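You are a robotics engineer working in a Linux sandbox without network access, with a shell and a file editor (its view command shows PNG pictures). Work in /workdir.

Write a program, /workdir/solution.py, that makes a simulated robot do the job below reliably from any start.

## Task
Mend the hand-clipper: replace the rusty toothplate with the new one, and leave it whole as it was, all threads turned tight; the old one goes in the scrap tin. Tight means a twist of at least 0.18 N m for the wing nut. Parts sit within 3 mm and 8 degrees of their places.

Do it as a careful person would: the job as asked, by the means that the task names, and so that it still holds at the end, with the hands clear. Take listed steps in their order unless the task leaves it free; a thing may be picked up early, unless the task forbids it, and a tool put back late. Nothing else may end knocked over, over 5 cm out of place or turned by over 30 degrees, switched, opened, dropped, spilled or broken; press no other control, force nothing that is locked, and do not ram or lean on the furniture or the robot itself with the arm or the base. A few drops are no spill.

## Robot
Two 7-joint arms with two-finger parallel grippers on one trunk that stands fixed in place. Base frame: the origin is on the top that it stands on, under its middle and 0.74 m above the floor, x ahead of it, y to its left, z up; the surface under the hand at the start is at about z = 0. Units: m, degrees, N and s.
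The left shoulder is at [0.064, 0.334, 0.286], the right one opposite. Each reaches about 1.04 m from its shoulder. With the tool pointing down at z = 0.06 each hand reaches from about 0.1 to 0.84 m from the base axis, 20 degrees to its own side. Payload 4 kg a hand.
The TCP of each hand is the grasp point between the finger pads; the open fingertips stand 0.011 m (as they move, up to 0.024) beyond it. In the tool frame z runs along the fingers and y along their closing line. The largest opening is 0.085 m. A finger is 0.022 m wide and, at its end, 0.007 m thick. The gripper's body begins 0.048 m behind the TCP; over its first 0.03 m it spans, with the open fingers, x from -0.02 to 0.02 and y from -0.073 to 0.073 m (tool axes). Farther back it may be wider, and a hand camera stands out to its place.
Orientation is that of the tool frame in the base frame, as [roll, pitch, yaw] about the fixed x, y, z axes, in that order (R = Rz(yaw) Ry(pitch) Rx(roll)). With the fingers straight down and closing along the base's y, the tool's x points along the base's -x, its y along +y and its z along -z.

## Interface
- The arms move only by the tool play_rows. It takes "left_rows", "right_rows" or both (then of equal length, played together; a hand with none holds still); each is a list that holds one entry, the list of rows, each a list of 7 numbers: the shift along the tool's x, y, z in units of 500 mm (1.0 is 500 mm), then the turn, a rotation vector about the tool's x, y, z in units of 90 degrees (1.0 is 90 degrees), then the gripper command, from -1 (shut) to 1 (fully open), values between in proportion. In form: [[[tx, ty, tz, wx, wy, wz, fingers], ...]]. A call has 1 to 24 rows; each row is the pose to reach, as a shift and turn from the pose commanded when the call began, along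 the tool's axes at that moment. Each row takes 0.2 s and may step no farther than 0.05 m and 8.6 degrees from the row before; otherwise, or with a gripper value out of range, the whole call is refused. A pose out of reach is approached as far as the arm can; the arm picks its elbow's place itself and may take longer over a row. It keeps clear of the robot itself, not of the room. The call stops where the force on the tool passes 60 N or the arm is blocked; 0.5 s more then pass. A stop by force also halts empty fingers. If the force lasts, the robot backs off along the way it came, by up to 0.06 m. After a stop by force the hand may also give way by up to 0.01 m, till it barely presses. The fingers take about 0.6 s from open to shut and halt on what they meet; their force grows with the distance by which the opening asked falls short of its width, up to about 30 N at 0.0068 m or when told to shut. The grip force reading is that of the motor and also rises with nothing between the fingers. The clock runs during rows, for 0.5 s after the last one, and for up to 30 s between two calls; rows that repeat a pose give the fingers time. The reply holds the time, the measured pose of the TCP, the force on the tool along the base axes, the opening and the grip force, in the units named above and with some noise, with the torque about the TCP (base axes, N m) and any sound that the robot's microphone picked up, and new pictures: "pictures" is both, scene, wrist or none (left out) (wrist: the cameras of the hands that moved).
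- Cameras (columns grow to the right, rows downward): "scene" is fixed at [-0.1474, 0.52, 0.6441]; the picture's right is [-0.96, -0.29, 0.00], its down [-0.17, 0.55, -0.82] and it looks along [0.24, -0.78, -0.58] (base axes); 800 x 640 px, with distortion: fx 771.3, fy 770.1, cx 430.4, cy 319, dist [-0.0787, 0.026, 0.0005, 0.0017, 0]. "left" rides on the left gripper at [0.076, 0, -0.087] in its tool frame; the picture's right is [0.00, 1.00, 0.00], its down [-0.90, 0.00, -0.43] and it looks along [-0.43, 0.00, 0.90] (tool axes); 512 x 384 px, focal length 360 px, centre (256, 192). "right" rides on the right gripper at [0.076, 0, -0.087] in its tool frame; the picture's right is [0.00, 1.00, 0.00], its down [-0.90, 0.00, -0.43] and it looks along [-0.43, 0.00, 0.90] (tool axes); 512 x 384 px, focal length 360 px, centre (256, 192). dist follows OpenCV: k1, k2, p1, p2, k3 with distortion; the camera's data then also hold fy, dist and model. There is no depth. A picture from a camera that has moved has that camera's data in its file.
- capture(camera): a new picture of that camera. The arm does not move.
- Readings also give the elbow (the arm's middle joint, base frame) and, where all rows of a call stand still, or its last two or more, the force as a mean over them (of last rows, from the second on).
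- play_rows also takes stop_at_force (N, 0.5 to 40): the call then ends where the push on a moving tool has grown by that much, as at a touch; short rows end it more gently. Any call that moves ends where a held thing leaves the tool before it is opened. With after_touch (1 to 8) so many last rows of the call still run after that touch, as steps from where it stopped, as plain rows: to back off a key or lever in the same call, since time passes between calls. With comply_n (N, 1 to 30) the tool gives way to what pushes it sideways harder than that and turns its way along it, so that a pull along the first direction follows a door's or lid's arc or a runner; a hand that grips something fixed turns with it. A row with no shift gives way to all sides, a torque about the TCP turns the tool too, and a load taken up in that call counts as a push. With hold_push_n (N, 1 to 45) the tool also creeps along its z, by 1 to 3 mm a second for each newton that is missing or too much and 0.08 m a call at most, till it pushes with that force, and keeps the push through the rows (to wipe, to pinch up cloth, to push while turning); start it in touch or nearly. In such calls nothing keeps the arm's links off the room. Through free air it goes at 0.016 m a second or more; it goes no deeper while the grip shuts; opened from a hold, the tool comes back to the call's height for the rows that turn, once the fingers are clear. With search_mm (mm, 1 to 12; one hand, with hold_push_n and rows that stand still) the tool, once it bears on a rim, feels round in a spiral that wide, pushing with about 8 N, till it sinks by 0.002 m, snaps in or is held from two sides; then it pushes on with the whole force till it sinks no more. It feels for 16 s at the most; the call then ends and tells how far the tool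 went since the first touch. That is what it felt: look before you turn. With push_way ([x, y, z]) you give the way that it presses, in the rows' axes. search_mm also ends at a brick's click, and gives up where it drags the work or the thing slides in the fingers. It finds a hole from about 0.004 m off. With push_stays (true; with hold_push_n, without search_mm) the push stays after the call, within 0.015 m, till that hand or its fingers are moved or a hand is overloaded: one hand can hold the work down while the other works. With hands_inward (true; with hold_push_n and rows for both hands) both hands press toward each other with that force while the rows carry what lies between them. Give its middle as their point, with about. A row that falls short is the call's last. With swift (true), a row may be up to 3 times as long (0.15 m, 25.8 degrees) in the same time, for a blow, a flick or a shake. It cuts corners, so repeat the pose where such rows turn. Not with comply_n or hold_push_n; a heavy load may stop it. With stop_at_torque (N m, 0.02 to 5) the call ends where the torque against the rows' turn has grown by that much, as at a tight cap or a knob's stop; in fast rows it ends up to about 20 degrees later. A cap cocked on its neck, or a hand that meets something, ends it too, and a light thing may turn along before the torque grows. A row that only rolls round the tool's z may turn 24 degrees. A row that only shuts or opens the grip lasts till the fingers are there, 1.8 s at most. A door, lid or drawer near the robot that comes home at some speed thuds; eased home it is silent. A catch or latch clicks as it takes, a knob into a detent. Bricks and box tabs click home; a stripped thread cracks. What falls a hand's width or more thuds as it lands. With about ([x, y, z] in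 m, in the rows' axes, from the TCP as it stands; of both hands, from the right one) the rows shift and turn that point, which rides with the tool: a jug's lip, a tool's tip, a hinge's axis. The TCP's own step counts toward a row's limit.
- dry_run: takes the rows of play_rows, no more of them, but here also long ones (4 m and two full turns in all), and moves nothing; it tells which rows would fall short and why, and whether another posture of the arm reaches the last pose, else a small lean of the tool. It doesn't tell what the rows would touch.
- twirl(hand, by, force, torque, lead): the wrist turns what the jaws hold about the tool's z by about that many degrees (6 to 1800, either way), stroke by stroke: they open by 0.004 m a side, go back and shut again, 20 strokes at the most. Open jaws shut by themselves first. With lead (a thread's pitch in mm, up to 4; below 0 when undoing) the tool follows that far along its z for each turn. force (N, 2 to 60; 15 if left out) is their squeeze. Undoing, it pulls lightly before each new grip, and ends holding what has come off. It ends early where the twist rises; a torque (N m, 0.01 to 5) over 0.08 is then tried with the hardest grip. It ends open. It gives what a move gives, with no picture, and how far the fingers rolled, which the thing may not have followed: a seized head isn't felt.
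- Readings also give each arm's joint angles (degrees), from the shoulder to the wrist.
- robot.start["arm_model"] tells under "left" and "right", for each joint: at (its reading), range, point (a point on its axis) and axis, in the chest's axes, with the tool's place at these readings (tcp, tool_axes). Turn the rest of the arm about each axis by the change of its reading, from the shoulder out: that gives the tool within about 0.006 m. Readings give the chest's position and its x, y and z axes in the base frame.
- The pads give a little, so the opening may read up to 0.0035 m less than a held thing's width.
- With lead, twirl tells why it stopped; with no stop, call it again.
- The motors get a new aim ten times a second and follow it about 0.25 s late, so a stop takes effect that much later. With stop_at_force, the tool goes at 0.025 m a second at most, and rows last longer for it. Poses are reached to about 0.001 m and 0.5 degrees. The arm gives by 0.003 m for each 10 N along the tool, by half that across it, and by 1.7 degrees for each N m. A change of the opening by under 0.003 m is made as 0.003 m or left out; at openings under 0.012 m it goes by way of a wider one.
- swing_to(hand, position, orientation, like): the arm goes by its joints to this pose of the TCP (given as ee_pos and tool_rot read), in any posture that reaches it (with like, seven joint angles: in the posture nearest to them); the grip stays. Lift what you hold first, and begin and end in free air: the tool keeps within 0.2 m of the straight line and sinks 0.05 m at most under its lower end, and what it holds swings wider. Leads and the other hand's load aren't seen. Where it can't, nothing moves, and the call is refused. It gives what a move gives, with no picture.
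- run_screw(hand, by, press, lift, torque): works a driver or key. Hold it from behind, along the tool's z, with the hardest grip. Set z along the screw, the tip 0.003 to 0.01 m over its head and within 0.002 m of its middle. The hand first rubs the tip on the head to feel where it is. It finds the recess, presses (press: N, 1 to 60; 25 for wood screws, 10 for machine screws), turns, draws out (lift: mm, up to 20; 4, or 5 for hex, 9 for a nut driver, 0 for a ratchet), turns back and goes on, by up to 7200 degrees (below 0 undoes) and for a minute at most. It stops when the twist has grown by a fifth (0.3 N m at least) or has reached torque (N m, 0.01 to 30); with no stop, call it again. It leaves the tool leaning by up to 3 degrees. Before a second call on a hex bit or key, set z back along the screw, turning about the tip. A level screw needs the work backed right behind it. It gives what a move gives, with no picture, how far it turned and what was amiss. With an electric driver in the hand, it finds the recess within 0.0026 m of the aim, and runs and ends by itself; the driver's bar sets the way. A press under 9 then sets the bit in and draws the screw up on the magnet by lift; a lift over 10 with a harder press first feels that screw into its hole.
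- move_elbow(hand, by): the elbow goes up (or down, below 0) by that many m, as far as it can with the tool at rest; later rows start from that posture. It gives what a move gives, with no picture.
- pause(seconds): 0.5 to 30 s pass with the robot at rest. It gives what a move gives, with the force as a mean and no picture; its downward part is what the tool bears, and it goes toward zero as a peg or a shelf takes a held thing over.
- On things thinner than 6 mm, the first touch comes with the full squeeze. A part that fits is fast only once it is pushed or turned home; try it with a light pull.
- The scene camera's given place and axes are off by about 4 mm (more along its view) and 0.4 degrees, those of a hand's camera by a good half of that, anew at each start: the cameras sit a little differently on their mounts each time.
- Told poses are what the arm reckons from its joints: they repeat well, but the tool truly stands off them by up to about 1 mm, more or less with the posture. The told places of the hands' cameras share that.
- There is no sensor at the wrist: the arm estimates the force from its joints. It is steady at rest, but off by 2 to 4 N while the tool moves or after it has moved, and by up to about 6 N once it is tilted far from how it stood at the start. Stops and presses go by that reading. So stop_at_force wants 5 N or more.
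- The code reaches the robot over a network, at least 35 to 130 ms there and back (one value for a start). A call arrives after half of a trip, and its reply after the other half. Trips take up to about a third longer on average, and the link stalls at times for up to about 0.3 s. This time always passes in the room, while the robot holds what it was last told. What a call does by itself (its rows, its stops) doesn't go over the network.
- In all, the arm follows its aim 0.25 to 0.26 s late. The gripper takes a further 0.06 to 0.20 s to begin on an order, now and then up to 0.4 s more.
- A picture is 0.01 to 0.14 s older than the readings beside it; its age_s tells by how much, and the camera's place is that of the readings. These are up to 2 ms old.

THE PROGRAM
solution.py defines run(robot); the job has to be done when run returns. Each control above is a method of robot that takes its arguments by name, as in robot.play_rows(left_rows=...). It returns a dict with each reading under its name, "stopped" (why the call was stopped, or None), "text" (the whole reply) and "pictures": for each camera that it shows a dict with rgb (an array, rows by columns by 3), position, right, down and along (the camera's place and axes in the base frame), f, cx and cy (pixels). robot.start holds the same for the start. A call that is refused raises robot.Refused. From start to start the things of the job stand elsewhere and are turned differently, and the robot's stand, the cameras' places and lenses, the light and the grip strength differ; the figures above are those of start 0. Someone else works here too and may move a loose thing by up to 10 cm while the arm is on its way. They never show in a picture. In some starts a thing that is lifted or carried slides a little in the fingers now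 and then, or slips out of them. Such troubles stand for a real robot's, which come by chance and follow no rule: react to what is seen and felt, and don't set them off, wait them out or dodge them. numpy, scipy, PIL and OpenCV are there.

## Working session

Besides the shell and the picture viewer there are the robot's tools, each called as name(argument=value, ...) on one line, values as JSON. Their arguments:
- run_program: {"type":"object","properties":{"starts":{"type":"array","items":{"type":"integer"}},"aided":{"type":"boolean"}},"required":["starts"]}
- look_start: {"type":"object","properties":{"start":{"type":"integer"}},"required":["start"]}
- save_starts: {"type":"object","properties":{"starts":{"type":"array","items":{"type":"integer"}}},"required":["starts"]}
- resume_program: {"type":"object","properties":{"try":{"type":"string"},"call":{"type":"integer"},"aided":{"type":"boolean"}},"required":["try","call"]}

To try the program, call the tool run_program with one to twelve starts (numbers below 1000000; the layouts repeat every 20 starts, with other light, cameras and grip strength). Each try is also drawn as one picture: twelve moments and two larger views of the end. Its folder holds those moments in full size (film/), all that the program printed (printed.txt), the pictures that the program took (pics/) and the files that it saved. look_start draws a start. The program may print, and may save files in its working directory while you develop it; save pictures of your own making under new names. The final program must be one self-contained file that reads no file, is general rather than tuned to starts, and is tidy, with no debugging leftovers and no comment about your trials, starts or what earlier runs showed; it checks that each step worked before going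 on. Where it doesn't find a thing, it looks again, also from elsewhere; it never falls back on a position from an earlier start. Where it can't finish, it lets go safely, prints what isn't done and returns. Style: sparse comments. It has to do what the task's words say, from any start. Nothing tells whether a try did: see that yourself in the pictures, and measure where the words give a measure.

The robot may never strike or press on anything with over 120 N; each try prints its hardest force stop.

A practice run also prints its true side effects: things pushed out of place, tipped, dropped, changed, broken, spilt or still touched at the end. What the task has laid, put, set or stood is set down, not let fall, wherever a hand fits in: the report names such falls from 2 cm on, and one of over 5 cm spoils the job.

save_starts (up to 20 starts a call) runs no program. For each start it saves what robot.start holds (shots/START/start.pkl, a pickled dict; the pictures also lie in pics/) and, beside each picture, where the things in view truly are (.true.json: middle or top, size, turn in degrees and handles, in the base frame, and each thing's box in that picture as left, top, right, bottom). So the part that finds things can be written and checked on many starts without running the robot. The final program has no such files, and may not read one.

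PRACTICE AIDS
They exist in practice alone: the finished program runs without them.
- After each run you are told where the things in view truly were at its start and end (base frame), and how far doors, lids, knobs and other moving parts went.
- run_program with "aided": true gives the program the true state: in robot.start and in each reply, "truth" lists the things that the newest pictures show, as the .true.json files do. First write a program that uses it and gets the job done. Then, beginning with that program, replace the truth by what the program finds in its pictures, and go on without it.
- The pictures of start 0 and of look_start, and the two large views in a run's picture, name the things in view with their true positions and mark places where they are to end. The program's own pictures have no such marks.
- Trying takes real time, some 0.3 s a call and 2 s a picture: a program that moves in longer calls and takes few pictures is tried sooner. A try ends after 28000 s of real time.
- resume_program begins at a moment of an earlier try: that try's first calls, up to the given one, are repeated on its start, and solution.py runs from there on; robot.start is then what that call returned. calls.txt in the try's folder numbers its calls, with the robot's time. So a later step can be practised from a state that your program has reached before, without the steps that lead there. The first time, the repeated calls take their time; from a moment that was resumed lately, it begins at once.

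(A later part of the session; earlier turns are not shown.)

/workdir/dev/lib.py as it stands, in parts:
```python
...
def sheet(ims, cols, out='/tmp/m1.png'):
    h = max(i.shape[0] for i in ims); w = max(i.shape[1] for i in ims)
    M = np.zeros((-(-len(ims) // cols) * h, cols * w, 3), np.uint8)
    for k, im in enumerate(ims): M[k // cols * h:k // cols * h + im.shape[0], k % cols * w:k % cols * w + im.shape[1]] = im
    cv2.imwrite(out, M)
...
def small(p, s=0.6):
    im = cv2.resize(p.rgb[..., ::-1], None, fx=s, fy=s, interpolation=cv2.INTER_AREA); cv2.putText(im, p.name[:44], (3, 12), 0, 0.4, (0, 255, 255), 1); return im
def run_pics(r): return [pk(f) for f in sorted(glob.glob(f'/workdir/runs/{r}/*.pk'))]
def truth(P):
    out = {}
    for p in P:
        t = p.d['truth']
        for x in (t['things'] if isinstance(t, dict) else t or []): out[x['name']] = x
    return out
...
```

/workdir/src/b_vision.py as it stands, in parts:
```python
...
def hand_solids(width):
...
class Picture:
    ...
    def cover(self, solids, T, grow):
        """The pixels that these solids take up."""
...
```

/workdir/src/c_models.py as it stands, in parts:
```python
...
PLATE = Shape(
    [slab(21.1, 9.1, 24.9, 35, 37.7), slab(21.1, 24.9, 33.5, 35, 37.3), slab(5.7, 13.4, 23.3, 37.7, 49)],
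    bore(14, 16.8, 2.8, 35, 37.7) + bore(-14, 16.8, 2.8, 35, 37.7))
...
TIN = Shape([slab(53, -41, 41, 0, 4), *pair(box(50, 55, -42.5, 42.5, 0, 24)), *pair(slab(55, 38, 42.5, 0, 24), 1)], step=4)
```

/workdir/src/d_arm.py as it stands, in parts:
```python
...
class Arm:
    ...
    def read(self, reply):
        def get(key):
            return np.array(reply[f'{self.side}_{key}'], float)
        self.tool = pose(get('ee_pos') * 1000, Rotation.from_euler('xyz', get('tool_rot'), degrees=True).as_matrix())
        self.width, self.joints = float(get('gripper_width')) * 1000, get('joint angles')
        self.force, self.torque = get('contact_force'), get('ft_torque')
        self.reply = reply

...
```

```bash
cd /workdir; cat runs/019_start16/log.txt | cut -c1-200 | head -330; ls runs
```

```text
0 find the things | call 0 t 0 cpu 1
   t62 search #11 new toothplate (300.2 -86.6 -35.0 y-4.1 t0.0) w85.1 True
   block (240.8 -165.8 0.0 y-0.1 t0.0) mount [1.84 0.68 0.1 ] [0.   0.22 0.2 ]
1 unscrew the wing nut | call 43 t 62 cpu 22
   t75 spot #12 wing nut (240.7 -165.8 0.4 y-0.5 t0.0) w85.1 True
      play {'stop_at_force': 8} None at [ 240.2 -165.8   97.4] goal [ 240.73 -165.78   97.57] F [ 1.3 -0.6  1. ] tq [ 0.01  0.29 -0.14] q7 85.4 []
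2 lay the wing nut aside | call 131 t 218 cpu 22
   t220 parking #12 wing nut (241.1 -165.5 20.1 y179.8 t0.3) w13.1 (224.0 -56.0 -70.0 y179.8 t0.0)
      regard #13 wing nut still 0.08 slid 0.26 d [0.13 0.02 1.91] [-0.01  1.5  -0.01] SLID true-est [0.8 0.9 1.1] tilt 1
      play {'stop_at_force': 5} touch at [224.3 -56.6  28.6] goal [224.45 -55.98  24.04] F [1.4 2.  2.2] tq [-0.36  0.26 -0.27] q7 -44.7 []
   t227 set_down #13 wing nut (224.0 -56.0 -70.0 y179.8 t0.0) w45.1 None
   t227 spot #14 wing nut (224.4 -56.5 -70.0 y-20.2 t0.0) w45.1 True
3 take off the washer | call 140 t 227 cpu 23
   t230 spot #15 washer (240.4 -165.5 0.0 y-1.6 t0.0) w85.1 True
      play {'stop_at_force': 8} None at [ 240.8 -165.8   88. ] goal [ 240.39 -165.53   87.87] F [-0.4  0.6  0. ] tq [ 0.02 -0.16  0.1 ] q7 -53.7 []
      play {'stop_at_force': 15} None at [ 239.9 -165.6  107.5] goal [ 240.39 -165.53  107.87] F [-0.1  1.  -1.1] tq [-0.05  0.11 -0.35] q7 -54.4 []
   t238 pick #16 washer (239.3 -165.8 19.6 y-1.3 t0.1) w20.0 None
4 lay the washer aside | call 152 t 238 cpu 23
   t239 parking #16 washer (239.6 -166.1 20.1 y-1.3 t0.0) w20.0 (140.0 -164.0 -62.0 y-1.3 t0.0)
      regard #17 washer still 0.64 slid 0.68 d [-0.21 -0.09  0.53] [ 0.09 -0.13  0.01]  true-est [0.5 1.2 0.3] tilt 0
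      play {'stop_at_force': 5} touch at [ 140.5 -163.8   26.4] goal [ 140.56 -163.65   20.9 ] F [-0.8  1.5  1.4] tq [-0.13 -0.02 -0.03] q7 -72.9 []
   t247 set_down #17 washer (140.0 -164.0 -62.0 y-1.3 t0.0) w33.9 None
   t247 spot #18 washer (139.9 -163.8 -62.0 y-1.1 t0.0) w33.9 True
5 take off the head cover | call 162 t 247 cpu 23
   t252 spot #19 head cover (240.9 -165.5 0.0 y-0.1 t0.0) w85.1 True
      play {'stop_at_force': 8} None at [ 240.5 -165.1   72. ] goal [ 240.88 -165.48   72.39] F [-0.1  0.7  0.3] tq [-0.15  0.22 -0.08] q7 8.9 []
      play {'stop_at_force': 15} None at [ 240.9 -165.5   96.6] goal [ 240.88 -165.48   96.69] F [-0.4  0.7 -1.3] tq [-0.08  0.17 -0.07] q7 9.5 []
   t258 pick #20 head cover (241.3 -165.6 24.3 y-0.0 t0.0) w42.9 None
6 lay the head cover aside | call 171 t 258 cpu 23
   t260 parking #20 head cover (241.0 -165.8 24.2 y-0.1 t0.1) w42.9 (356.0 -162.5 -40.0 y-0.1 t0.0)
      regard #21 head cover still 0.58 slid 0.59 d [-0.22 -0.06  0.11] [-0.05 -0.    0.02]  true-est [-0.1  1.1 -0.2] tilt 1
      play {'stop_at_force': 5} touch at [ 356.  -162.2   32.7] goal [ 355.64 -162.32   27.3 ] F [-0.3 -0.3  2.1] tq [ 0.17  0.14 -0.14] q7 31.4 []
   t268 set_down #21 head cover (356.0 -162.5 -40.0 y-0.1 t0.0) w57.3 None
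   t268 spot #22 head cover (356.3 -162.4 -40.0 y-0.2 t0.0) w57.3 True
7 take off the finger lever | call 181 t 268 cpu 24
   t276 spot #23 finger lever (240.4 -165.8 0.0 y0.3 t0.0) w85.1 True
      play {'stop_at_force': 8} None at [ 258.1 -213.5   67.3] goal [ 257.87 -213.67   67.54] F [-0.5 -0.1  1.3] tq [ 0.08 -0.02  0.13] q7 -149.0 []
      play {'stop_at_force': 15} None at [ 258.1 -213.9  107.8] goal [ 257.87 -213.67  108.04] F [ 0.1  0.9 -1. ] tq [-0.12  0.13 -0.47] q7 -150.8 []
   t282 pick #24 finger lever (241.0 -165.7 40.4 y0.2 t0.0) w9.6 None
8 lay the finger lever aside | call 191 t 282 cpu 24
   t284 parking #24 finger lever (241.2 -165.3 40.5 y0.2 t0.0) w9.6 (51.2 -154.9 -41.5 y30.2 t0.0)
      regard #25 finger lever still 0.42 slid 0.70 d [-0.58 -0.4  -0.05] [-0.27  0.29 -0.08] SLID true-est [-0.7  0.8  0.1] tilt 0
      play {'stop_at_force': 5} touch at [  89.5 -187.2   25.5] goal [  89.9  -187.29   20.85] F [-1.5  0.1  2. ] tq [ 0.11 -0.05 -0.05] q7 96.4 []
   t302 set_down #25 finger lever (51.2 -154.9 -41.5 y30.2 t0.0) w20.0 None
   t302 spot #26 finger lever (50.6 -154.8 -41.5 y29.9 t0.0) w20.0 True
9 take off the thumb handle | call 203 t 302 cpu 26
   t320 spot #27 thumb handle (240.4 -165.8 0.0 y-0.4 t0.0) w85.1 True
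      play {'stop_at_force': 8} None at [ 225.3 -212.9   61.1] goal [ 225.53 -212.68   61.14] F [ 0.1 -0.1  2.8] tq [-0.11  0.1  -0.09] q7 -108.7 []
      play {'stop_at_force': 15} None at [ 225.3 -213.   108.3] goal [ 225.53 -212.68  108.14] F [ 0.   0.2 -1. ] tq [ 0.06  0.13 -0.14] q7 -111.0 []
   t328 pick #28 thumb handle (239.8 -166.3 47.1 y-0.7 t0.0) w9.6 None
10 lay the thumb handle aside | call 215 t 328 cpu 26
   t330 parking #28 thumb handle (240.0 -166.2 47.1 y-0.6 t0.0) w9.6 (188.2 -8.6 -35.0 y-30.6 t0.0)
      regard #29 thumb handle still 0.40 slid 0.55 d [0.19 0.35 0.09] [ 0.11 -0.23 -0.41] SLID true-est [0.7 1.8 0.5] tilt 0
      play {'stop_at_force': 5} touch at [152.1 -42.4  26. ] goal [151.83 -41.76  21.29] F [-0.2  0.9  1.1] tq [-0.14 -0.03 -0.14] q7 -108.3 []
   t339 set_down #29 thumb handle (188.2 -8.6 -35.0 y-30.6 t0.0) w20.0 None
   t339 spot #30 thumb handle (188.7 -9.3 -35.0 y-30.6 t0.0) w20.0 True
11 take off the rusty toothplate | call 225 t 339 cpu 27
   t342 spot #31 rusty toothplate (240.3 -165.5 0.0 y-0.2 t0.0) w85.1 True
      play {'stop_at_force': 8} None at [ 240.1 -147.2   65. ] goal [ 240.4  -147.11   65.15] F [-0.4  1.7  0.4] tq [-0.25  0.1  -0.16] q7 -141.4 []
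      play {'stop_at_force': 15} None at [ 240.2 -147.    74.9] goal [ 240.4  -147.11   75.15] F [ 0.4 -0.4 -0.9] tq [ 0.    0.08 -0.18] q7 -141.7 []
   t347 pick #32 rusty toothplate (240.4 -165.5 9.5 y-0.8 t0.1) w12.0 None
12 put the rusty toothplate in the tin | call 233 t 347 cpu 27
      regard #34 rusty toothplate still 0.32 slid 0.39 d [-0.26 -0.07  0.03] [ 0.28 -0.46 -0.04]  true-est [-1.2  1.2  0.8] tilt 0
      play {'stop_at_force': 5} touch at [272.6 100.5  34.3] goal [271.84 100.61  29.4 ] F [-1.7 -0.3  0.6] tq [ 0.17 -0.32 -0.03] q7 -118.5 []
   t359 set_down #34 rusty toothplate (271.9 82.1 -31.0 y-0.6 t0.0) w24.0 None
   t359 spot #35 rusty toothplate (272.5 82.0 -31.0 y-0.2 t0.0) w24.0 True
13 pick up the new toothplate | call 244 t 359 cpu 29
   t362 spot #36 new toothplate (300.0 -87.1 -35.0 y-4.1 t0.0) w84.8 True
      play {'stop_at_force': 8} None at [301.8 -68.7  29.7] goal [301.34 -68.7   30.15] F [-1.2 -1.   1.2] tq [ 0.29 -0.23 -0.02] q7 -129.2 []
   t368 pick #37 new toothplate (300.4 -86.8 -14.8 y-4.1 t0.1) w12.0 None
14 put on the new toothplate | call 254 t 368 cpu 29
      block 0.63 [-0.47  0.11] 0.00
      regard #38 new toothplate still 0.62 slid 0.62 d [-0.01 -0.01  0.02] [-0.01 -0.22  0.02]  true-est [ 0.3  0.9 -0. ] tilt 0
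      block 0.59 [ 0.12 -0.37] 0.02
      regard #39 new toothplate still 0.48 slid 0.55 d [-0.15 -0.05 -0.35] [ 0.15 -0.63  0.02]  true-est [-0.2  1.1  0.1] tilt 0
      play {'stop_at_force': 5} None at [ 240.1 -148.1   65.4] goal [ 240.33 -147.73   65.5 ] F [0.3 1.1 0.6] tq [-0.22 -0.11  0.09] q7 -146.0 []
   t381 enter #39 new toothplate (240.1 -166.3 -0.1 y-0.2 t0.1) w12.0 0
      play {'stop_at_force': 5} None at [ 240.3 -148.3   65.4] goal [ 240.33 -147.73   63.5 ] F [0.  2.4 5. ] tq [-0.21 -0.07  0.1 ] q7 -145.9 []
   t385 spot #40 new toothplate (240.6 -166.3 0.0 y0.0 t0.0) w85.1 True
15 pick up the thumb handle | call 274 t 385 cpu 29
   t388 spot #41 thumb handle (188.5 -9.4 -35.0 y-30.6 t0.0) w85.1 True
      play {'stop_at_force': 8} None at [152.5 -42.5  26.3] goal [152.09 -42.51  26.14] F [0.6 0.1 0.8] tq [-0.01  0.17 -0.14] q7 -112.4 []
   t396 pick #42 thumb handle (188.5 -8.8 -14.7 y-30.7 t0.1) w9.6 None
16 put on the thumb handle | call 285 t 396 cpu 30
      block 0.79 [-0.09  0.33] 0.03
      regard #43 thumb handle still 0.46 slid 0.49 d [-0.14 -0.02 -0.89] [-0.18 -1.43 -0.28]  true-est [-1.   1.9  0.3] tilt 0
      block 0.78 [ 0.16 -0.33] 0.01
      regard #44 thumb handle still 0.40 slid 0.50 d [-0.24 -0.22 -0.08] [0.39 0.55 0.57]  true-est [-0.9  1.9  0.1] tilt 0
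      play {'stop_at_force': 5} None at [ 226.1 -213.5   97.8] goal [ 225.95 -213.4    97.3 ] F [-0.9  0.9  0. ] tq [ 0.02 -0.21 -0.04] q7 -136.8 []
   t407 enter #44 thumb handle (240.7 -166.4 36.3 y0.1 t0.3) w9.6 0
      play {'stop_at_force': 7} None at [ 226.3 -213.5   64.2] goal [ 225.95 -213.4    64.3 ] F [-0.5  0.2  0.6] tq [-0.04  0.02 -0.19] q7 -137.0 []
      play {'stop_at_force': 5} touch at [ 226.1 -213.5   61.4] goal [ 225.95 -213.4    59.3 ] F [-0.7  0.9  0.8] tq [ 0.05  0.06 -0.01] q7 -137.0 []
   t414 spot #45 thumb handle (241.1 -166.3 0.0 y0.0 t0.0) w85.1 True
17 pick up the finger lever | call 304 t 414 cpu 31
   t429 spot #46 finger lever (50.6 -154.3 -41.5 y29.7 t0.0) w85.1 True
      play {'stop_at_force': 8} None at [  89.4 -187.5   25.9] goal [  89.3  -187.42   26.04] F [-0.7  0.   1. ] tq [ 0.12  0.03 -0.21] q7 95.4 []
   t434 pick #47 finger lever (51.1 -154.9 -21.3 y29.7 t0.0) w9.6 None
18 put on the finger lever | call 316 t 434 cpu 32
      block 0.79 [0.24 0.6 ] 0.06
      regard #48 finger lever still 0.58 slid 0.65 d [0.03 0.   0.25] [-0.02 -0.28  0.29]  true-est [-0.3  0.8 -0.3] tilt 0
      block 0.80 [-0.04  0.17] -0.04
      regard #49 finger lever still 0.29 slid 0.62 d [0.19 0.18 4.74] [-0.36  1.56  0.36] SLID true-est [-0.6  1.  -1.2] tilt 2
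      play {'stop_at_force': 5} None at [ 257.5 -212.4  101.3] goal [ 257.96 -212.59  101.74] F [-0.3 -0.1  0.2] tq [ 0.15  0.01 -0.03] q7 167.7 []
   t446 enter #49 finger lever (240.5 -164.9 29.1 y-0.1 t0.2) w9.6 0
      play {'stop_at_force': 7} None at [ 257.7 -212.1   75.3] goal [ 257.96 -212.59   75.24] F [ 1.  -0.8 -1.8] tq [ 0.06  0.46 -0.1 ] q7 166.9 []
      play {'stop_at_force': 5} touch at [ 257.7 -212.2   73.2] goal [ 257.96 -212.59   70.24] F [ 0.3 -0.2 -0.4] tq [ 0.06  0.18 -0.19] q7 166.7 []
   t453 spot #50 finger lever (240.5 -165.1 0.0 y0.2 t0.0) w85.1 True
19 pick up the head cover | call 334 t 453 cpu 32
   t456 spot #51 head cover (355.9 -161.3 -40.0 y-0.0 t0.0) w85.1 True
      play {'stop_at_force': 8} None at [ 356.3 -160.7   32.3] goal [ 355.93 -161.29   32.39] F [-0.4  0.1  1.1] tq [ 0.05 -0.06 -0.11] q7 173.8 []
   t465 pick #52 head cover (355.5 -161.8 -20.7 y0.0 t0.1) w42.9 None
20 put on the head cover | call 347 t 465 cpu 32
      block 0.66 [-0.3  -0.65] -0.06
      regard #53 head cover still 0.75 slid 0.77 d [-0.18 -0.07  0.06] [-0.   -0.06  0.11]  true-est [-0.7  1.4 -0.1] tilt 1
      block 0.63 [0.06 0.32] 0.02
      regard #54 head cover still 0.69 slid 0.76 d [-0.18 -0.09 -0.26] [-0.    0.01  0.01]  true-est [-0.1  0.3 -0.4] tilt 0
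      play {'stop_at_force': 5} None at [ 240.5 -164.8   86.3] goal [ 240.35 -164.89   86.  ] F [-0.7 -0.2  1.2] tq [-0.05 -0.05 -0.15] q7 -149.2 []
   t488 enter #54 head cover (240.7 -165.8 13.6 y0.0 t0.2) w42.9 0
      play {'stop_at_force': 7} None at [ 240.5 -164.6   76.2] goal [ 240.35 -164.89   75.7 ] F [-0.5  0.4  0.6] tq [-0.17  0.14 -0.21] q7 -148.9 []
      play {'stop_at_force': 5} None at [ 240.6 -165.5   73. ] goal [ 240.35 -164.89   70.7 ] F [-0.8  1.8  4.4] tq [-0.28  0.04 -0.14] q7 -148.9 []
   t494 spot #55 head cover (240.9 -166.4 0.0 y0.0 t0.0) w85.1 True
21 pick up the washer | call 371 t 494 cpu 33
   t506 spot #56 washer (139.9 -163.8 -62.0 y-1.1 t0.0) w85.1 False
   t508 search #57 washer (148.8 -96.4 -62.0 y-14.3 t0.0) w85.1 True
   t508 recover #57 washer (148.8 -96.4 -62.0 y-14.3 t0.0) w85.1 None
   t517 spot #58 washer (148.0 -97.2 -62.0 y-4.4 t0.0) w85.1 True
      play {'stop_at_force': 8} None at [147.6 -97.9  26.5] goal [148.03 -97.24  25.87] F [ 0.3 -0.3  1.2] tq [ 0.1   0.21 -0.09] q7 -147.1 []
   t525 pick #59 washer (148.0 -96.6 -41.9 y-4.2 t0.0) w18.4 None
22 put on the washer | call 389 t 525 cpu 34
      block 0.68 [ 0.13 -0.04] -0.03
      regard #60 washer still 0.74 slid 0.78 d [-0.4  -0.09  0.48] [-0.05 -0.15  0.  ]  true-est [-0.1  0.6  0.5] tilt 1
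      block 0.66 [-0.06 -0.12] 0.00
      regard #61 washer still 0.72 slid 0.74 d [-0.38  0.03  0.41] [-0.04 -0.09  0.  ]  true-est [-0.3  1.8 -0.1] tilt 0
      play {'stop_at_force': 5} None at [ 239.9 -166.5   97.7] goal [ 240.44 -165.97   97.1 ] F [-0.4 -0.7  1.9] tq [ 0.21 -0.18 -0.1 ] q7 -146.3 []
   t532 enter #61 washer (239.7 -166.1 9.6 y-0.2 t0.2) w18.4 0
      play {'stop_at_force': 7} None at [ 240.5 -166.2   90.7] goal [ 240.44 -165.97   91.1 ] F [-0.7 -0.1  0.3] tq [-0.05  0.03 -0.01] q7 -146.0 []
      play {'stop_at_force': 5} None at [ 240.6 -166.2   87.7] goal [ 240.44 -165.97   86.1 ] F [-0.9  0.6  4.3] tq [ 0.16  0.05 -0.14] q7 -145.9 []
   t538 spot #62 washer (241.1 -165.8 0.0 y-1.1 t0.0) w85.1 True
23 pick up the wing nut | call 404 t 538 cpu 34
   t548 spot #63 wing nut (225.0 -56.6 -70.0 y-21.0 t0.0) w85.1 True
      play {'stop_at_force': 8} None at [225.  -56.8  27.1] goal [225.   -56.61  27.13] F [-0.6  0.7  0.7] tq [-0.02  0.01 -0.01] q7 77.0 []
   t556 pick #64 wing nut (225.9 -57.2 -49.6 y-20.8 t0.0) w14.1 None
24 put on the wing nut | call 416 t 556 cpu 35
      block 0.68 [-0.18 -0.23] -0.00
      regard #65 wing nut still 0.18 slid 0.38 d [-0.05  0.19  1.85] [ 0.32 -0.09 -0.17] SLID true-est [1.7 0.4 1.8] tilt 0
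      block 0.66 [0.07 0.1 ] -0.02
      regard #66 wing nut still 0.38 slid 0.48 d [-0.23  0.19  0.2 ] [ 0.34 -1.33 -0.31]  true-est [1.6 0.2 1.6] tilt 1
      play {'stop_at_force': 5} touch at [ 240.7 -166.5  104.9] goal [ 241.29 -166.27   99.55] F [-0.5  0.5  2. ] tq [ 0.06 -0.15 -0.04] q7 -36.4 []
   t570 enter #66 wing nut (240.2 -166.4 6.3 y180.0 t0.3) w14.1 180.10115909857308
25 tighten the wing nut | call 431 t 578 cpu 35
   t582 spot #67 wing nut (242.8 -167.7 4.4 y-0.1 t0.4) w84.8 False
   t584 search #68 wing nut (148.4 -160.3 -70.0 y177.9 t0.0) w84.8 True
   t584 recover #68 wing nut (148.4 -160.3 -70.0 y177.9 t0.0) w84.8 None
   t586 spot #69 wing nut (148.3 -160.7 -70.0 y178.8 t0.0) w84.8 True
      play {'stop_at_force': 8} None at [ 148.4 -160.6   26.9] goal [ 148.34 -160.72   27.13] F [0.2 0.1 0.3] tq [-0.2   0.07 -0.17] q7 105.6 []
      twist -0.18 h -2 z 27.0
   TROUBLE Trouble('the wing nut does not get tight') call 566 at (149.0 -160.6 27.5 y179.8 t179.8) ion.py", line 1058, in tighten
      play {'stop_at_force': 20} None at [ 147.7 -160.5   87.4] goal [ 148.34 -160.72   87.13] F [-0.6  0.4  0. ] tq [-0.08  0.   -0.08] q7 94.5 []
26 pick up the wing nut | call 568 t 902 cpu 37
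   t904 spot #70 wing nut (148.0 -161.4 -70.0 y-12.0 t0.0) w85.1 True
      play {'stop_at_force': 8} None at [ 148.  -161.7   26.9] goal [ 148.05 -161.43   27.13] F [-1.6  0.9 -0.5] tq [-0.11 -0.05 -0.03] q7 103.1 []
   t911 pick #71 wing nut (148.3 -162.1 -49.6 y-12.6 t0.0) w14.1 None
27 put on the wing nut | call 578 t 911 cpu 37
      block 0.68 [ 0.12 -0.08] 0.06
      regard #72 wing nut still 0.17 slid 0.32 d [-0.11  0.26  0.64] [0.82 0.27 0.  ]  true-est [ 0.8  0.2 -0.1] tilt 0
      block 0.68 [0.11 0.2 ] -0.03
      regard #73 wing nut still 0.26 slid 0.47 d [0.08 0.28 1.11] [ 0.88  0.56 -0.07] SLID true-est [1.5 0.5 1.8] tilt 0
      play {'stop_at_force': 5} touch at [ 241.3 -165.6  104.6] goal [ 241.1  -165.8    98.91] F [-0.8  0.8  1.7] tq [-0.14 -0.03 -0.14] q7 -44.8 []
   t926 enter #73 wing nut (240.8 -164.9 6.7 y179.5 t0.4) w14.1 179.3092163335147
28 tighten the wing nut | call 597 t 934 cpu 37
   t938 spot #74 wing nut (240.6 -165.8 6.5 y-0.6 t0.0) w84.8 True
      play {'stop_at_force': 8} None at [ 240.7 -165.7  104. ] goal [ 240.62 -165.76  103.6 ] F [-0.4  0.4  0.8] tq [-0.01  0.17 -0.09] q7 105.3 []
      twist -0.11 h -1 z 103.7
      play {'stop_at_torque': 0.45} touch at [ 240.3 -165.7   97.6] goal [ 240.62 -165.76   97.11] F [-0.4  0.7 -0.2] tq [-0.11  0.02 -0.29] q7 33.6 []
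      twist 0.16 h 98 z 97.6
      twist 0.25 h 87 z 97.7
      twist 0.42 h 75 z 97.7
      twist 0.50 h 63 z 97.7
29 None | call 680 t 1107 cpu 38
002_start3
003_start16
004_start16
005_start16
006_start16
007_start5
008_start5
009_start5
011_start0
012_start10
012_start12
012_start17
012_start19
012_start2
012_start34
012_start9
013_start5
014_start5
015_start5
016_start5
017_start5
018_start5
019_start16
```

```bash
cd /workdir; cat dev/lib.py; ls runs/019_start16 | head -150 | tr '\n' ' '; head -c 1500 runs/019_start16/calls.txt; cat runs/019_start16/printed.txt
```

```text
import pickle, glob, sys, re, time
for f in sorted(glob.glob('/workdir/src/*.py')):
    exec(compile(open(f).read(), f, 'exec'))
CAL = {s: np.load(f'/workdir/dev/cal{s}.npy') for s in (5, 16)}
def mount_of(s): return pose(CAL[s][:3] * 1000, turn(np.degrees(CAL[s][3:])))
def old(name):
    f = glob.glob('/workdir/runs/' + name.replace('/', '*/') + '.pkl')[0]
    d = pickle.load(open(f, 'rb'))
    p = Picture(d['pic'], pose(d['p'] * 1000, d['R']), d['w'] * 1000)
    s = int(re.search(r'start(\d+)', f).group(1))
    if s in CAL: p.place(mount_of(s))
    p.name = name
    return p
def draw(pic, items, scale=3, crop=None, hand=False):
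    im = cv2.resize(pic.rgb[..., ::-1], None, fx=scale, fy=scale, interpolation=cv2.INTER_CUBIC)
    allp = []
    for k, (shape, T) in enumerate(items):
        idx, X, u, n = pic.edges(shape, T, [o for j, o in enumerate(items) if j != k])
        allp.append(u)
        for q in (u + 0.5) * scale - 0.5: cv2.circle(im, (int(round(q[0] * 16)), int(round(q[1] * 16))), 14, [(0, 0, 255), (0, 255, 0), (255, 0, 255)][k % 3], -1, cv2.LINE_AA, 4)
    if hand:
        h = hand_shape(pic.width); i = h.outline(apply(inv(pic.tool), pic.eye))
        for q in (pic.project(apply(pic.tool, h.points[i])) + 0.5) * scale: cv2.circle(im, (int(np.clip(q[0], -9, 9999)), int(np.clip(q[1], -9, 9999))), 2, (0, 255, 255), -1)
    if crop:
        u = np.vstack(allp[:1]); c = (u.min(0) + u.max(0)) / 2 if len(u) else pic.size / 2
        c = np.clip(c, np.array(crop) / 2, pic.size - np.array(crop) / 2)
        x0, y0 = ((c - np.array(crop) / 2) * scale).astype(int)
        im = im[y0:y0 + int(crop[1] * scale), x0:x0 + int(crop[0] * scale)].copy()
    cv2.putText(im, getattr(pic, 'name', ''), (3, 12), 0, 0.45, (0, 255, 255), 1)
    return im
def sheet(ims, cols, out='/tmp/m1.png'):
    h = max(i.shape[0] for i in ims); w = max(i.shape[1] for i in ims)
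    M = np.zeros((-(-len(ims) // cols) * h, cols * w, 3), np.uint8)
    for k, im in enumerate(ims): M[k // cols * h:k // cols * h + im.shape[0], k % cols * w:k % cols * w + im.shape[1]] = im
    cv2.imwrite(out, M)
np.set_printoptions(precision=2, suppress=True, linewidth=200)
def pk(f):
    if not f.startswith('/'): f = sorted(glob.glob('/workdir/runs/' + f.replace('/', '*/') + '*.pk'))[0]
    d = pickle.load(open(f, 'rb')); d['pic']['rgb'] = cv2.imdecode(d['pic']['rgb'], 1)
    p = Picture(d['pic'], d['tool'], d['width']); p.place(d['mount']); p.name = '/'.join(f.split('/')[-2:])[:-3]; p.d = d
    return p
def pks(run, pat=''):
    return [pk(f) for f in sorted(glob.glob(f'/workdir/runs/{run}*/*{pat}*.pk'))]
def small(p, s=0.6):
    im = cv2.resize(p.rgb[..., ::-1], None, fx=s, fy=s, interpolation=cv2.INTER_AREA); cv2.putText(im, p.name[:44], (3, 12), 0, 0.4, (0, 255, 255), 1); return im
def run_pics(r): return [pk(f) for f in sorted(glob.glob(f'/workdir/runs/{r}/*.pk'))]
def truth(P):
    out = {}
    for p in P:
        t = p.d['truth']
        for x in (t['things'] if isinstance(t, dict) else t or []): out[x['name']] = x
    return out
NAMES={'wing nut':NUT,'washer':WASHER,'head cover':COVER,'finger lever':LEVER,'thumb handle':HANDLE,'new toothplate':PLATE,'rusty toothplate':PLATE,'spring':SPRING}
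def compare(P):
    for p in P:
        st=p.d['state']; tr=truth([p])
        for n,(T,c,f) in st['parts'].items():
            t=tr.get(n.replace('washer','brass washer'))
            if t and T is not None and c=='arm':
                X=apply(T,NAMES[n].corners); print(p.name[-22:],n,'est',apply(T,NAMES[n].middle).round(1),round(yaw_of(T),1),'true',np.array(t['centre'])*1000,t['yaw'],'tilt',t['tilt'],'z',np.array(t['foot_top_z'])*1000,X[:,2].min().round(1))
001_tour-survey.pk 002_tour-survey.pk 003_tour-survey.pk 004_tour-survey.pk 005_tour-survey.pk 006_tour-survey.pk 007_tour-survey.pk 008_view-survey.pk 009_view-survey.pk 010_view-survey.pk 011_view-survey.pk 012_reach_for-grasp_nut.pk 013_set_down-f.pk 014_park-work.pk 015_reach_for-pick.pk 016_pick-f.pk 017_set_down-f.pk 018_park-work.pk 019_reach_for-pick.pk 020_pick-f.pk 021_set_down-f.pk 022_park-work.pk 023_reach_for-pick.pk 024_pick-f.pk 025_set_down-f.pk 026_park-work.pk 027_reach_for-pick.pk 028_pick-f.pk 029_set_down-f.pk 030_park-work.pk 031_reach_for-pick.pk 032_pick-f.pk 033_scrap-work.pk 034_set_down-f.pk 035_scrap-work.pk 036_reach_for-pick.pk 037_pick-f.pk 038_sight-enter.pk 039_sight-enter.pk 040_put_on-work.pk 041_reach_for-pick.pk 042_pick-f.pk 043_sight-enter.pk 044_sight-enter.pk 045_put_on-work.pk 046_reach_for-pick.pk 047_pick-f.pk 048_sight-enter.pk 049_sight-enter.pk 050_put_on-work.pk 051_reach_for-pick.pk 052_pick-f.pk 053_sight-enter.pk 054_sight-enter.pk 055_put_on-work.pk 056_reach_for-pick.pk 057_view-recover.pk 058_reach_for-pick.pk 059_pick-f.pk 060_sight-enter.pk 061_sight-enter.pk 062_put_on-work.pk 063_reach_for-pick.pk 064_pick-f.pk 065_sight-enter.pk 066_sight-enter.pk 067_reach_for-grasp_nut.pk 068_view-recover.pk 069_reach_for-grasp_nut.pk 070_reach_for-pick.pk 071_pick-f.pk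 072_sight-enter.pk 073_sight-enter.pk 074_reach_for-grasp_nut.pk calls.txt film film.png log.txt pics printed.txt solution.py state01.sv state02.sv state03.sv state04.sv state05.sv state06.sv state07.sv state08.sv state09.sv state10.sv state11.sv state12.sv state13.sv state14.sv state15.sv state16.sv state17.sv state18.sv state19.sv state20.sv state21.sv state22.sv state23.sv state24.sv state25.sv state26.sv state27.sv state28.sv state29.sv 1 0.9 s move_elbow
2 1.6 s play_rows
3 2.6 s play_rows
4 3.7 s play_rows
5 6.0 s play_rows
6 6.8 s move_elbow
7 7.6 s play_rows
8 8.8 s play_rows
9 9.6 s move_elbow
10 9.7 s capture
11 10.4 s play_rows
12 12.3 s play_rows
13 13.2 s move_elbow
14 13.2 s capture
15 14.0 s play_rows
16 18.9 s play_rows
17 19.7 s move_elbow
18 19.8 s capture
19 20.6 s play_rows
20 22.4 s play_rows
21 23.2 s move_elbow
22 23.3 s capture
23 24.1 s play_rows
24 25.6 s play_rows
25 26.5 s move_elbow
26 26.5 s capture
27 27.3 s play_rows
28 28.6 s play_rows
29 29.5 s move_elbow
30 29.5 s capture
31 30.3 s play_rows
32 33.9 s play_rows
33 34.7 s move_elbow
34 34.8 s capture
35 49.2 s play_rows
36 51.2 s play_rows
37 51.2 s capture
38 54.3 s play_rows
39 54.3 s capture
40 59.6 s play_rows
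41 59.7 s capture
42 62.4 s play_rows
43 62.4 s capture
44 69.9 s move_elbow
45 74.7 s play_rows
46 74.8 s capture
47 76.5 s play_rows
48 79.4 s play_rows
49 80.2 s play_rows
50 81.0 s play_rows
51 82.5 s play_rows
52 83.3 s play_rows
53 84.0 s play_rows
54 84.8 s play_rows
55 85.5 s play_rows
56 87.2 s play_rows
57 90.4 s play_rows
58 91.2 s play_rows
59 91.9 s play_rows
60 93.5 s play_rows
61 96.7 s play_rows
62 97.8 s play_rows
63 101.0 s play_rows
64 101.9 s play_rows
65 102.7 s play_rows
66 104.7 s play_rows
67 107.7 s play_rows
68 108.9 s play_rows
69 112.0 s play_rows
70 112.7 s play_rows
71 113.5 s play_rows
72 114.6 s play_rows
73 117.7 s play_rows
74 118.8 s play_rows
75 121.9 s play_rows
76 122.7 s play_rowstighten the wing nut: the wing nut does not get tight
DONE steps 30
```

View /workdir/runs/019_start16/film.png

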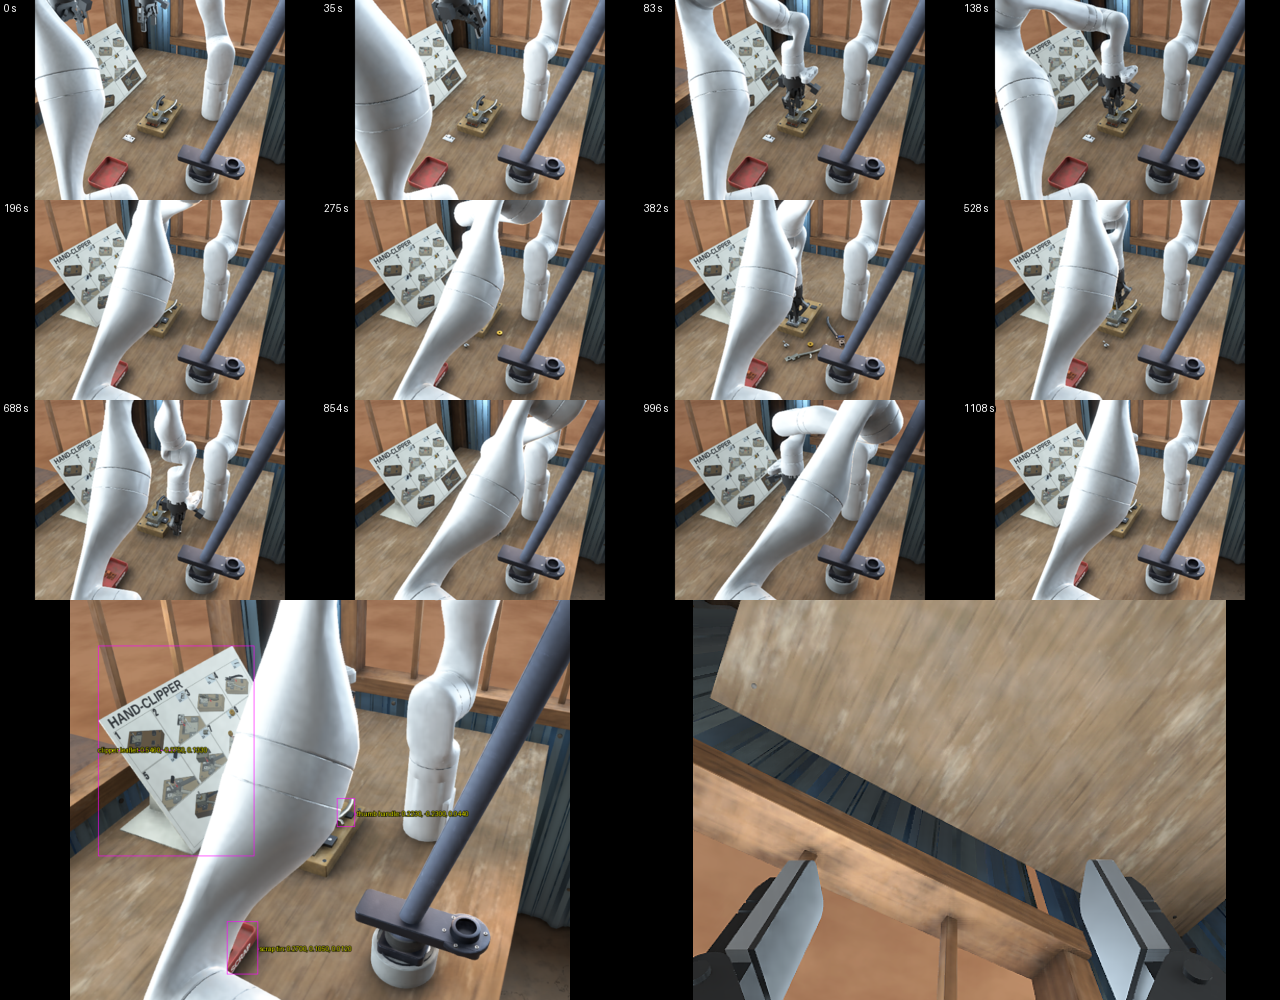

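```bash
cd /workdir; python - <<'E'
exec(open('dev/lib.py').read())
P=run_pics('019_start16')
sheet([small(P[i-1],0.75) for i in (12,13,24,25,39,44,49,54,61,64,66,74)],4)
for t in truth(P).values(): print(t)
E
```

```text
{'name': 'new toothplate', 'centre': [0.24, -0.144, 0.042], 'size': [0.042, 0.024, 0.015], 'yaw': 0.0, 'tilt': 0, 'foot_top_z': [0.035, 0.05]}
{'name': 'thumb handle', 'centre': [0.223, -0.23, 0.043], 'size': [0.054, 0.154, 0.017], 'yaw': 0.0, 'tilt': 0, 'foot_top_z': [0.035, 0.052]}
{'name': 'finger lever', 'centre': [0.253, -0.223, 0.047], 'size': [0.051, 0.162, 0.01], 'yaw': 0.0, 'tilt': 0, 'foot_top_z': [0.041, 0.052]}
{'name': 'head cover', 'centre': [0.241, -0.167, 0.051], 'size': [0.043, 0.057, 0.022], 'yaw': 0.0, 'tilt': 0, 'foot_top_z': [0.04, 0.062]}
{'name': 'brass washer', 'centre': [0.241, -0.165, 0.066], 'size': [0.02, 0.02, 0.008], 'yaw': 22.0, 'tilt': 0, 'foot_top_z': [0.062, 0.07]}
{'name': 'wing nut', 'centre': [0.24, -0.165, 0.085], 'size': [0.034, 0.014, 0.019], 'yaw': 180.0, 'tilt': 0, 'foot_top_z': [0.076, 0.095]}
{'name': 'rusty toothplate', 'centre': [0.272, 0.104, 0.011], 'size': [0.042, 0.024, 0.015], 'yaw': 0.0, 'tilt': 0, 'foot_top_z': [0.004, 0.019]}
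{'name': 'scrap tin', 'centre': [0.27, 0.105, 0.012], 'size': [0.11, 0.085, 0.024], 'yaw': -90.0, 'tilt': 0, 'foot_top_z': [0.0, 0.024]}
{'name': 'clipper leaflet', 'centre': [0.546, -0.275, 0.133], 'size': [0.42, 0.193, 0.265], 'yaw': -90.0, 'tilt': 0, 'foot_top_z': [0.0, 0.265]}
{'name': 'clamp disc', 'centre': [0.29, 0.38, 0.008], 'size': [0.1, 0.1, 0.016], 'yaw': -90.0, 'tilt': 0, 'foot_top_z': [0.0, 0.016]}
{'name': 'brass thumb nut', 'centre': [0.06, -0.465, 0.007], 'size': [0.028, 0.028, 0.014], 'yaw': -89.0, 'tilt': 0, 'foot_top_z': [0.0, 0.014]}
{'name': 'coil spring', 'centre': [0.239, -0.185, 0.05], 'size': [0.024, 0.012, 0.012], 'yaw': 0.0, 'tilt': 0, 'foot_top_z': [0.044, 0.056]}
```

View /tmp/m1.png

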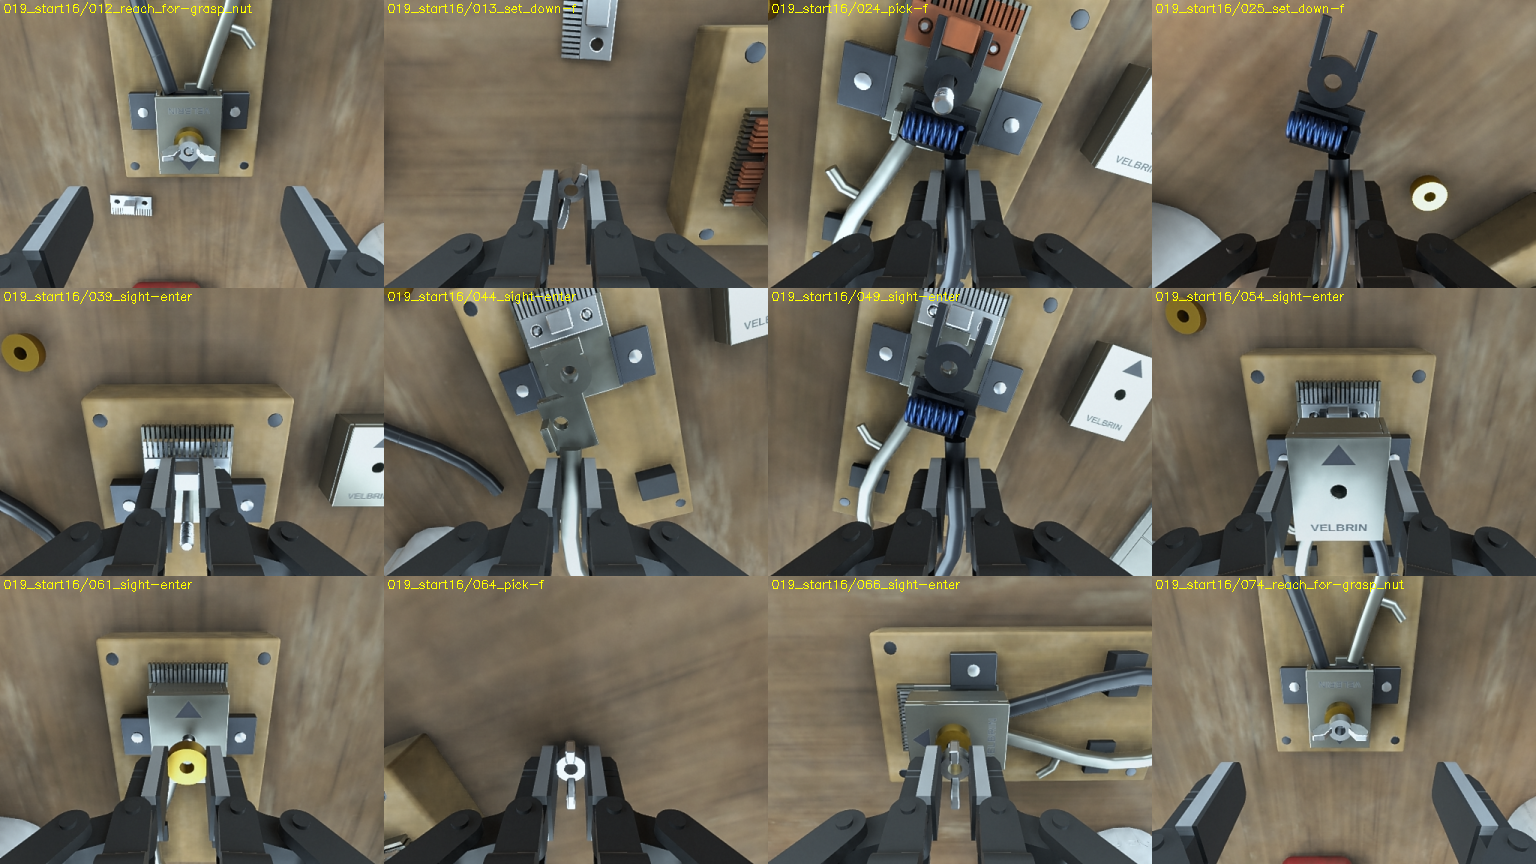

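```bash
cd /workdir; cat > /tmp/a.py <<'E'
exec(open('dev/lib.py').read())
ims=[]
for run in ('019_start16','013_start5','014_start5','016_start5'):
    P=run_pics(run)
    for p in P:
        if 'scrap' in p.name or (p.d['state'] and p.d['state']['parts']['rusty toothplate'][1]=='arm'):
            ims.append(small(p,0.75))
            st=p.d['state']; T=st['parts']['rusty toothplate'][0]
            m=p.cover(PLATE.solids,T,0); 
            if st['tin'] is not None:
                f=p.cover(TIN.solids[:1],st['tin'],0)&~p.cover(PLATE.solids,T,5)&~p.cover(hand_solids(p.width),p.tool,3)
                m&=~p.cover(hand_solids(p.width),p.tool,3)
                if m.any() and f.any(): print(p.name,np.percentile(p.tint[m],[25,50,75],axis=0).ravel(),'floor',np.percentile(p.tint[f],[5,50,95],axis=0).ravel())
sheet(ims[:12],4)
E
python /tmp/a.py
```

```text
019_start16/033_scrap-work [0.66 0.14 4.1  0.71 0.19 4.35 0.75 0.33 4.52] floor [0.48 0.39 4.2  0.62 0.55 4.66 0.75 0.71 4.82]
019_start16/034_set_down-f [0.61 0.16 4.14 0.65 0.21 4.48 0.7  0.32 4.56] floor [0.46 0.43 4.07 0.65 0.58 4.58 0.79 0.74 4.76]
019_start16/035_scrap-work [0.63 0.15 4.25 0.68 0.17 4.44 0.74 0.23 4.57] floor [0.46 0.4  4.09 0.63 0.56 4.54 0.79 0.74 4.74]
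013_start5/033_scrap-run [0.67 0.15 4.22 0.75 0.17 4.59 0.82 0.27 4.72] floor [0.56 0.39 4.49 0.68 0.54 4.81 0.81 0.71 4.91]
013_start5/034_set_down-f [0.69 0.18 4.22 0.74 0.24 4.59 0.79 0.38 4.71] floor [0.55 0.39 4.41 0.69 0.56 4.67 0.86 0.71 4.85]
013_start5/035_scrap-run [0.7  0.17 4.37 0.75 0.19 4.56 0.81 0.26 4.73] floor [0.54 0.38 4.43 0.68 0.55 4.72 0.83 0.71 4.88]
```

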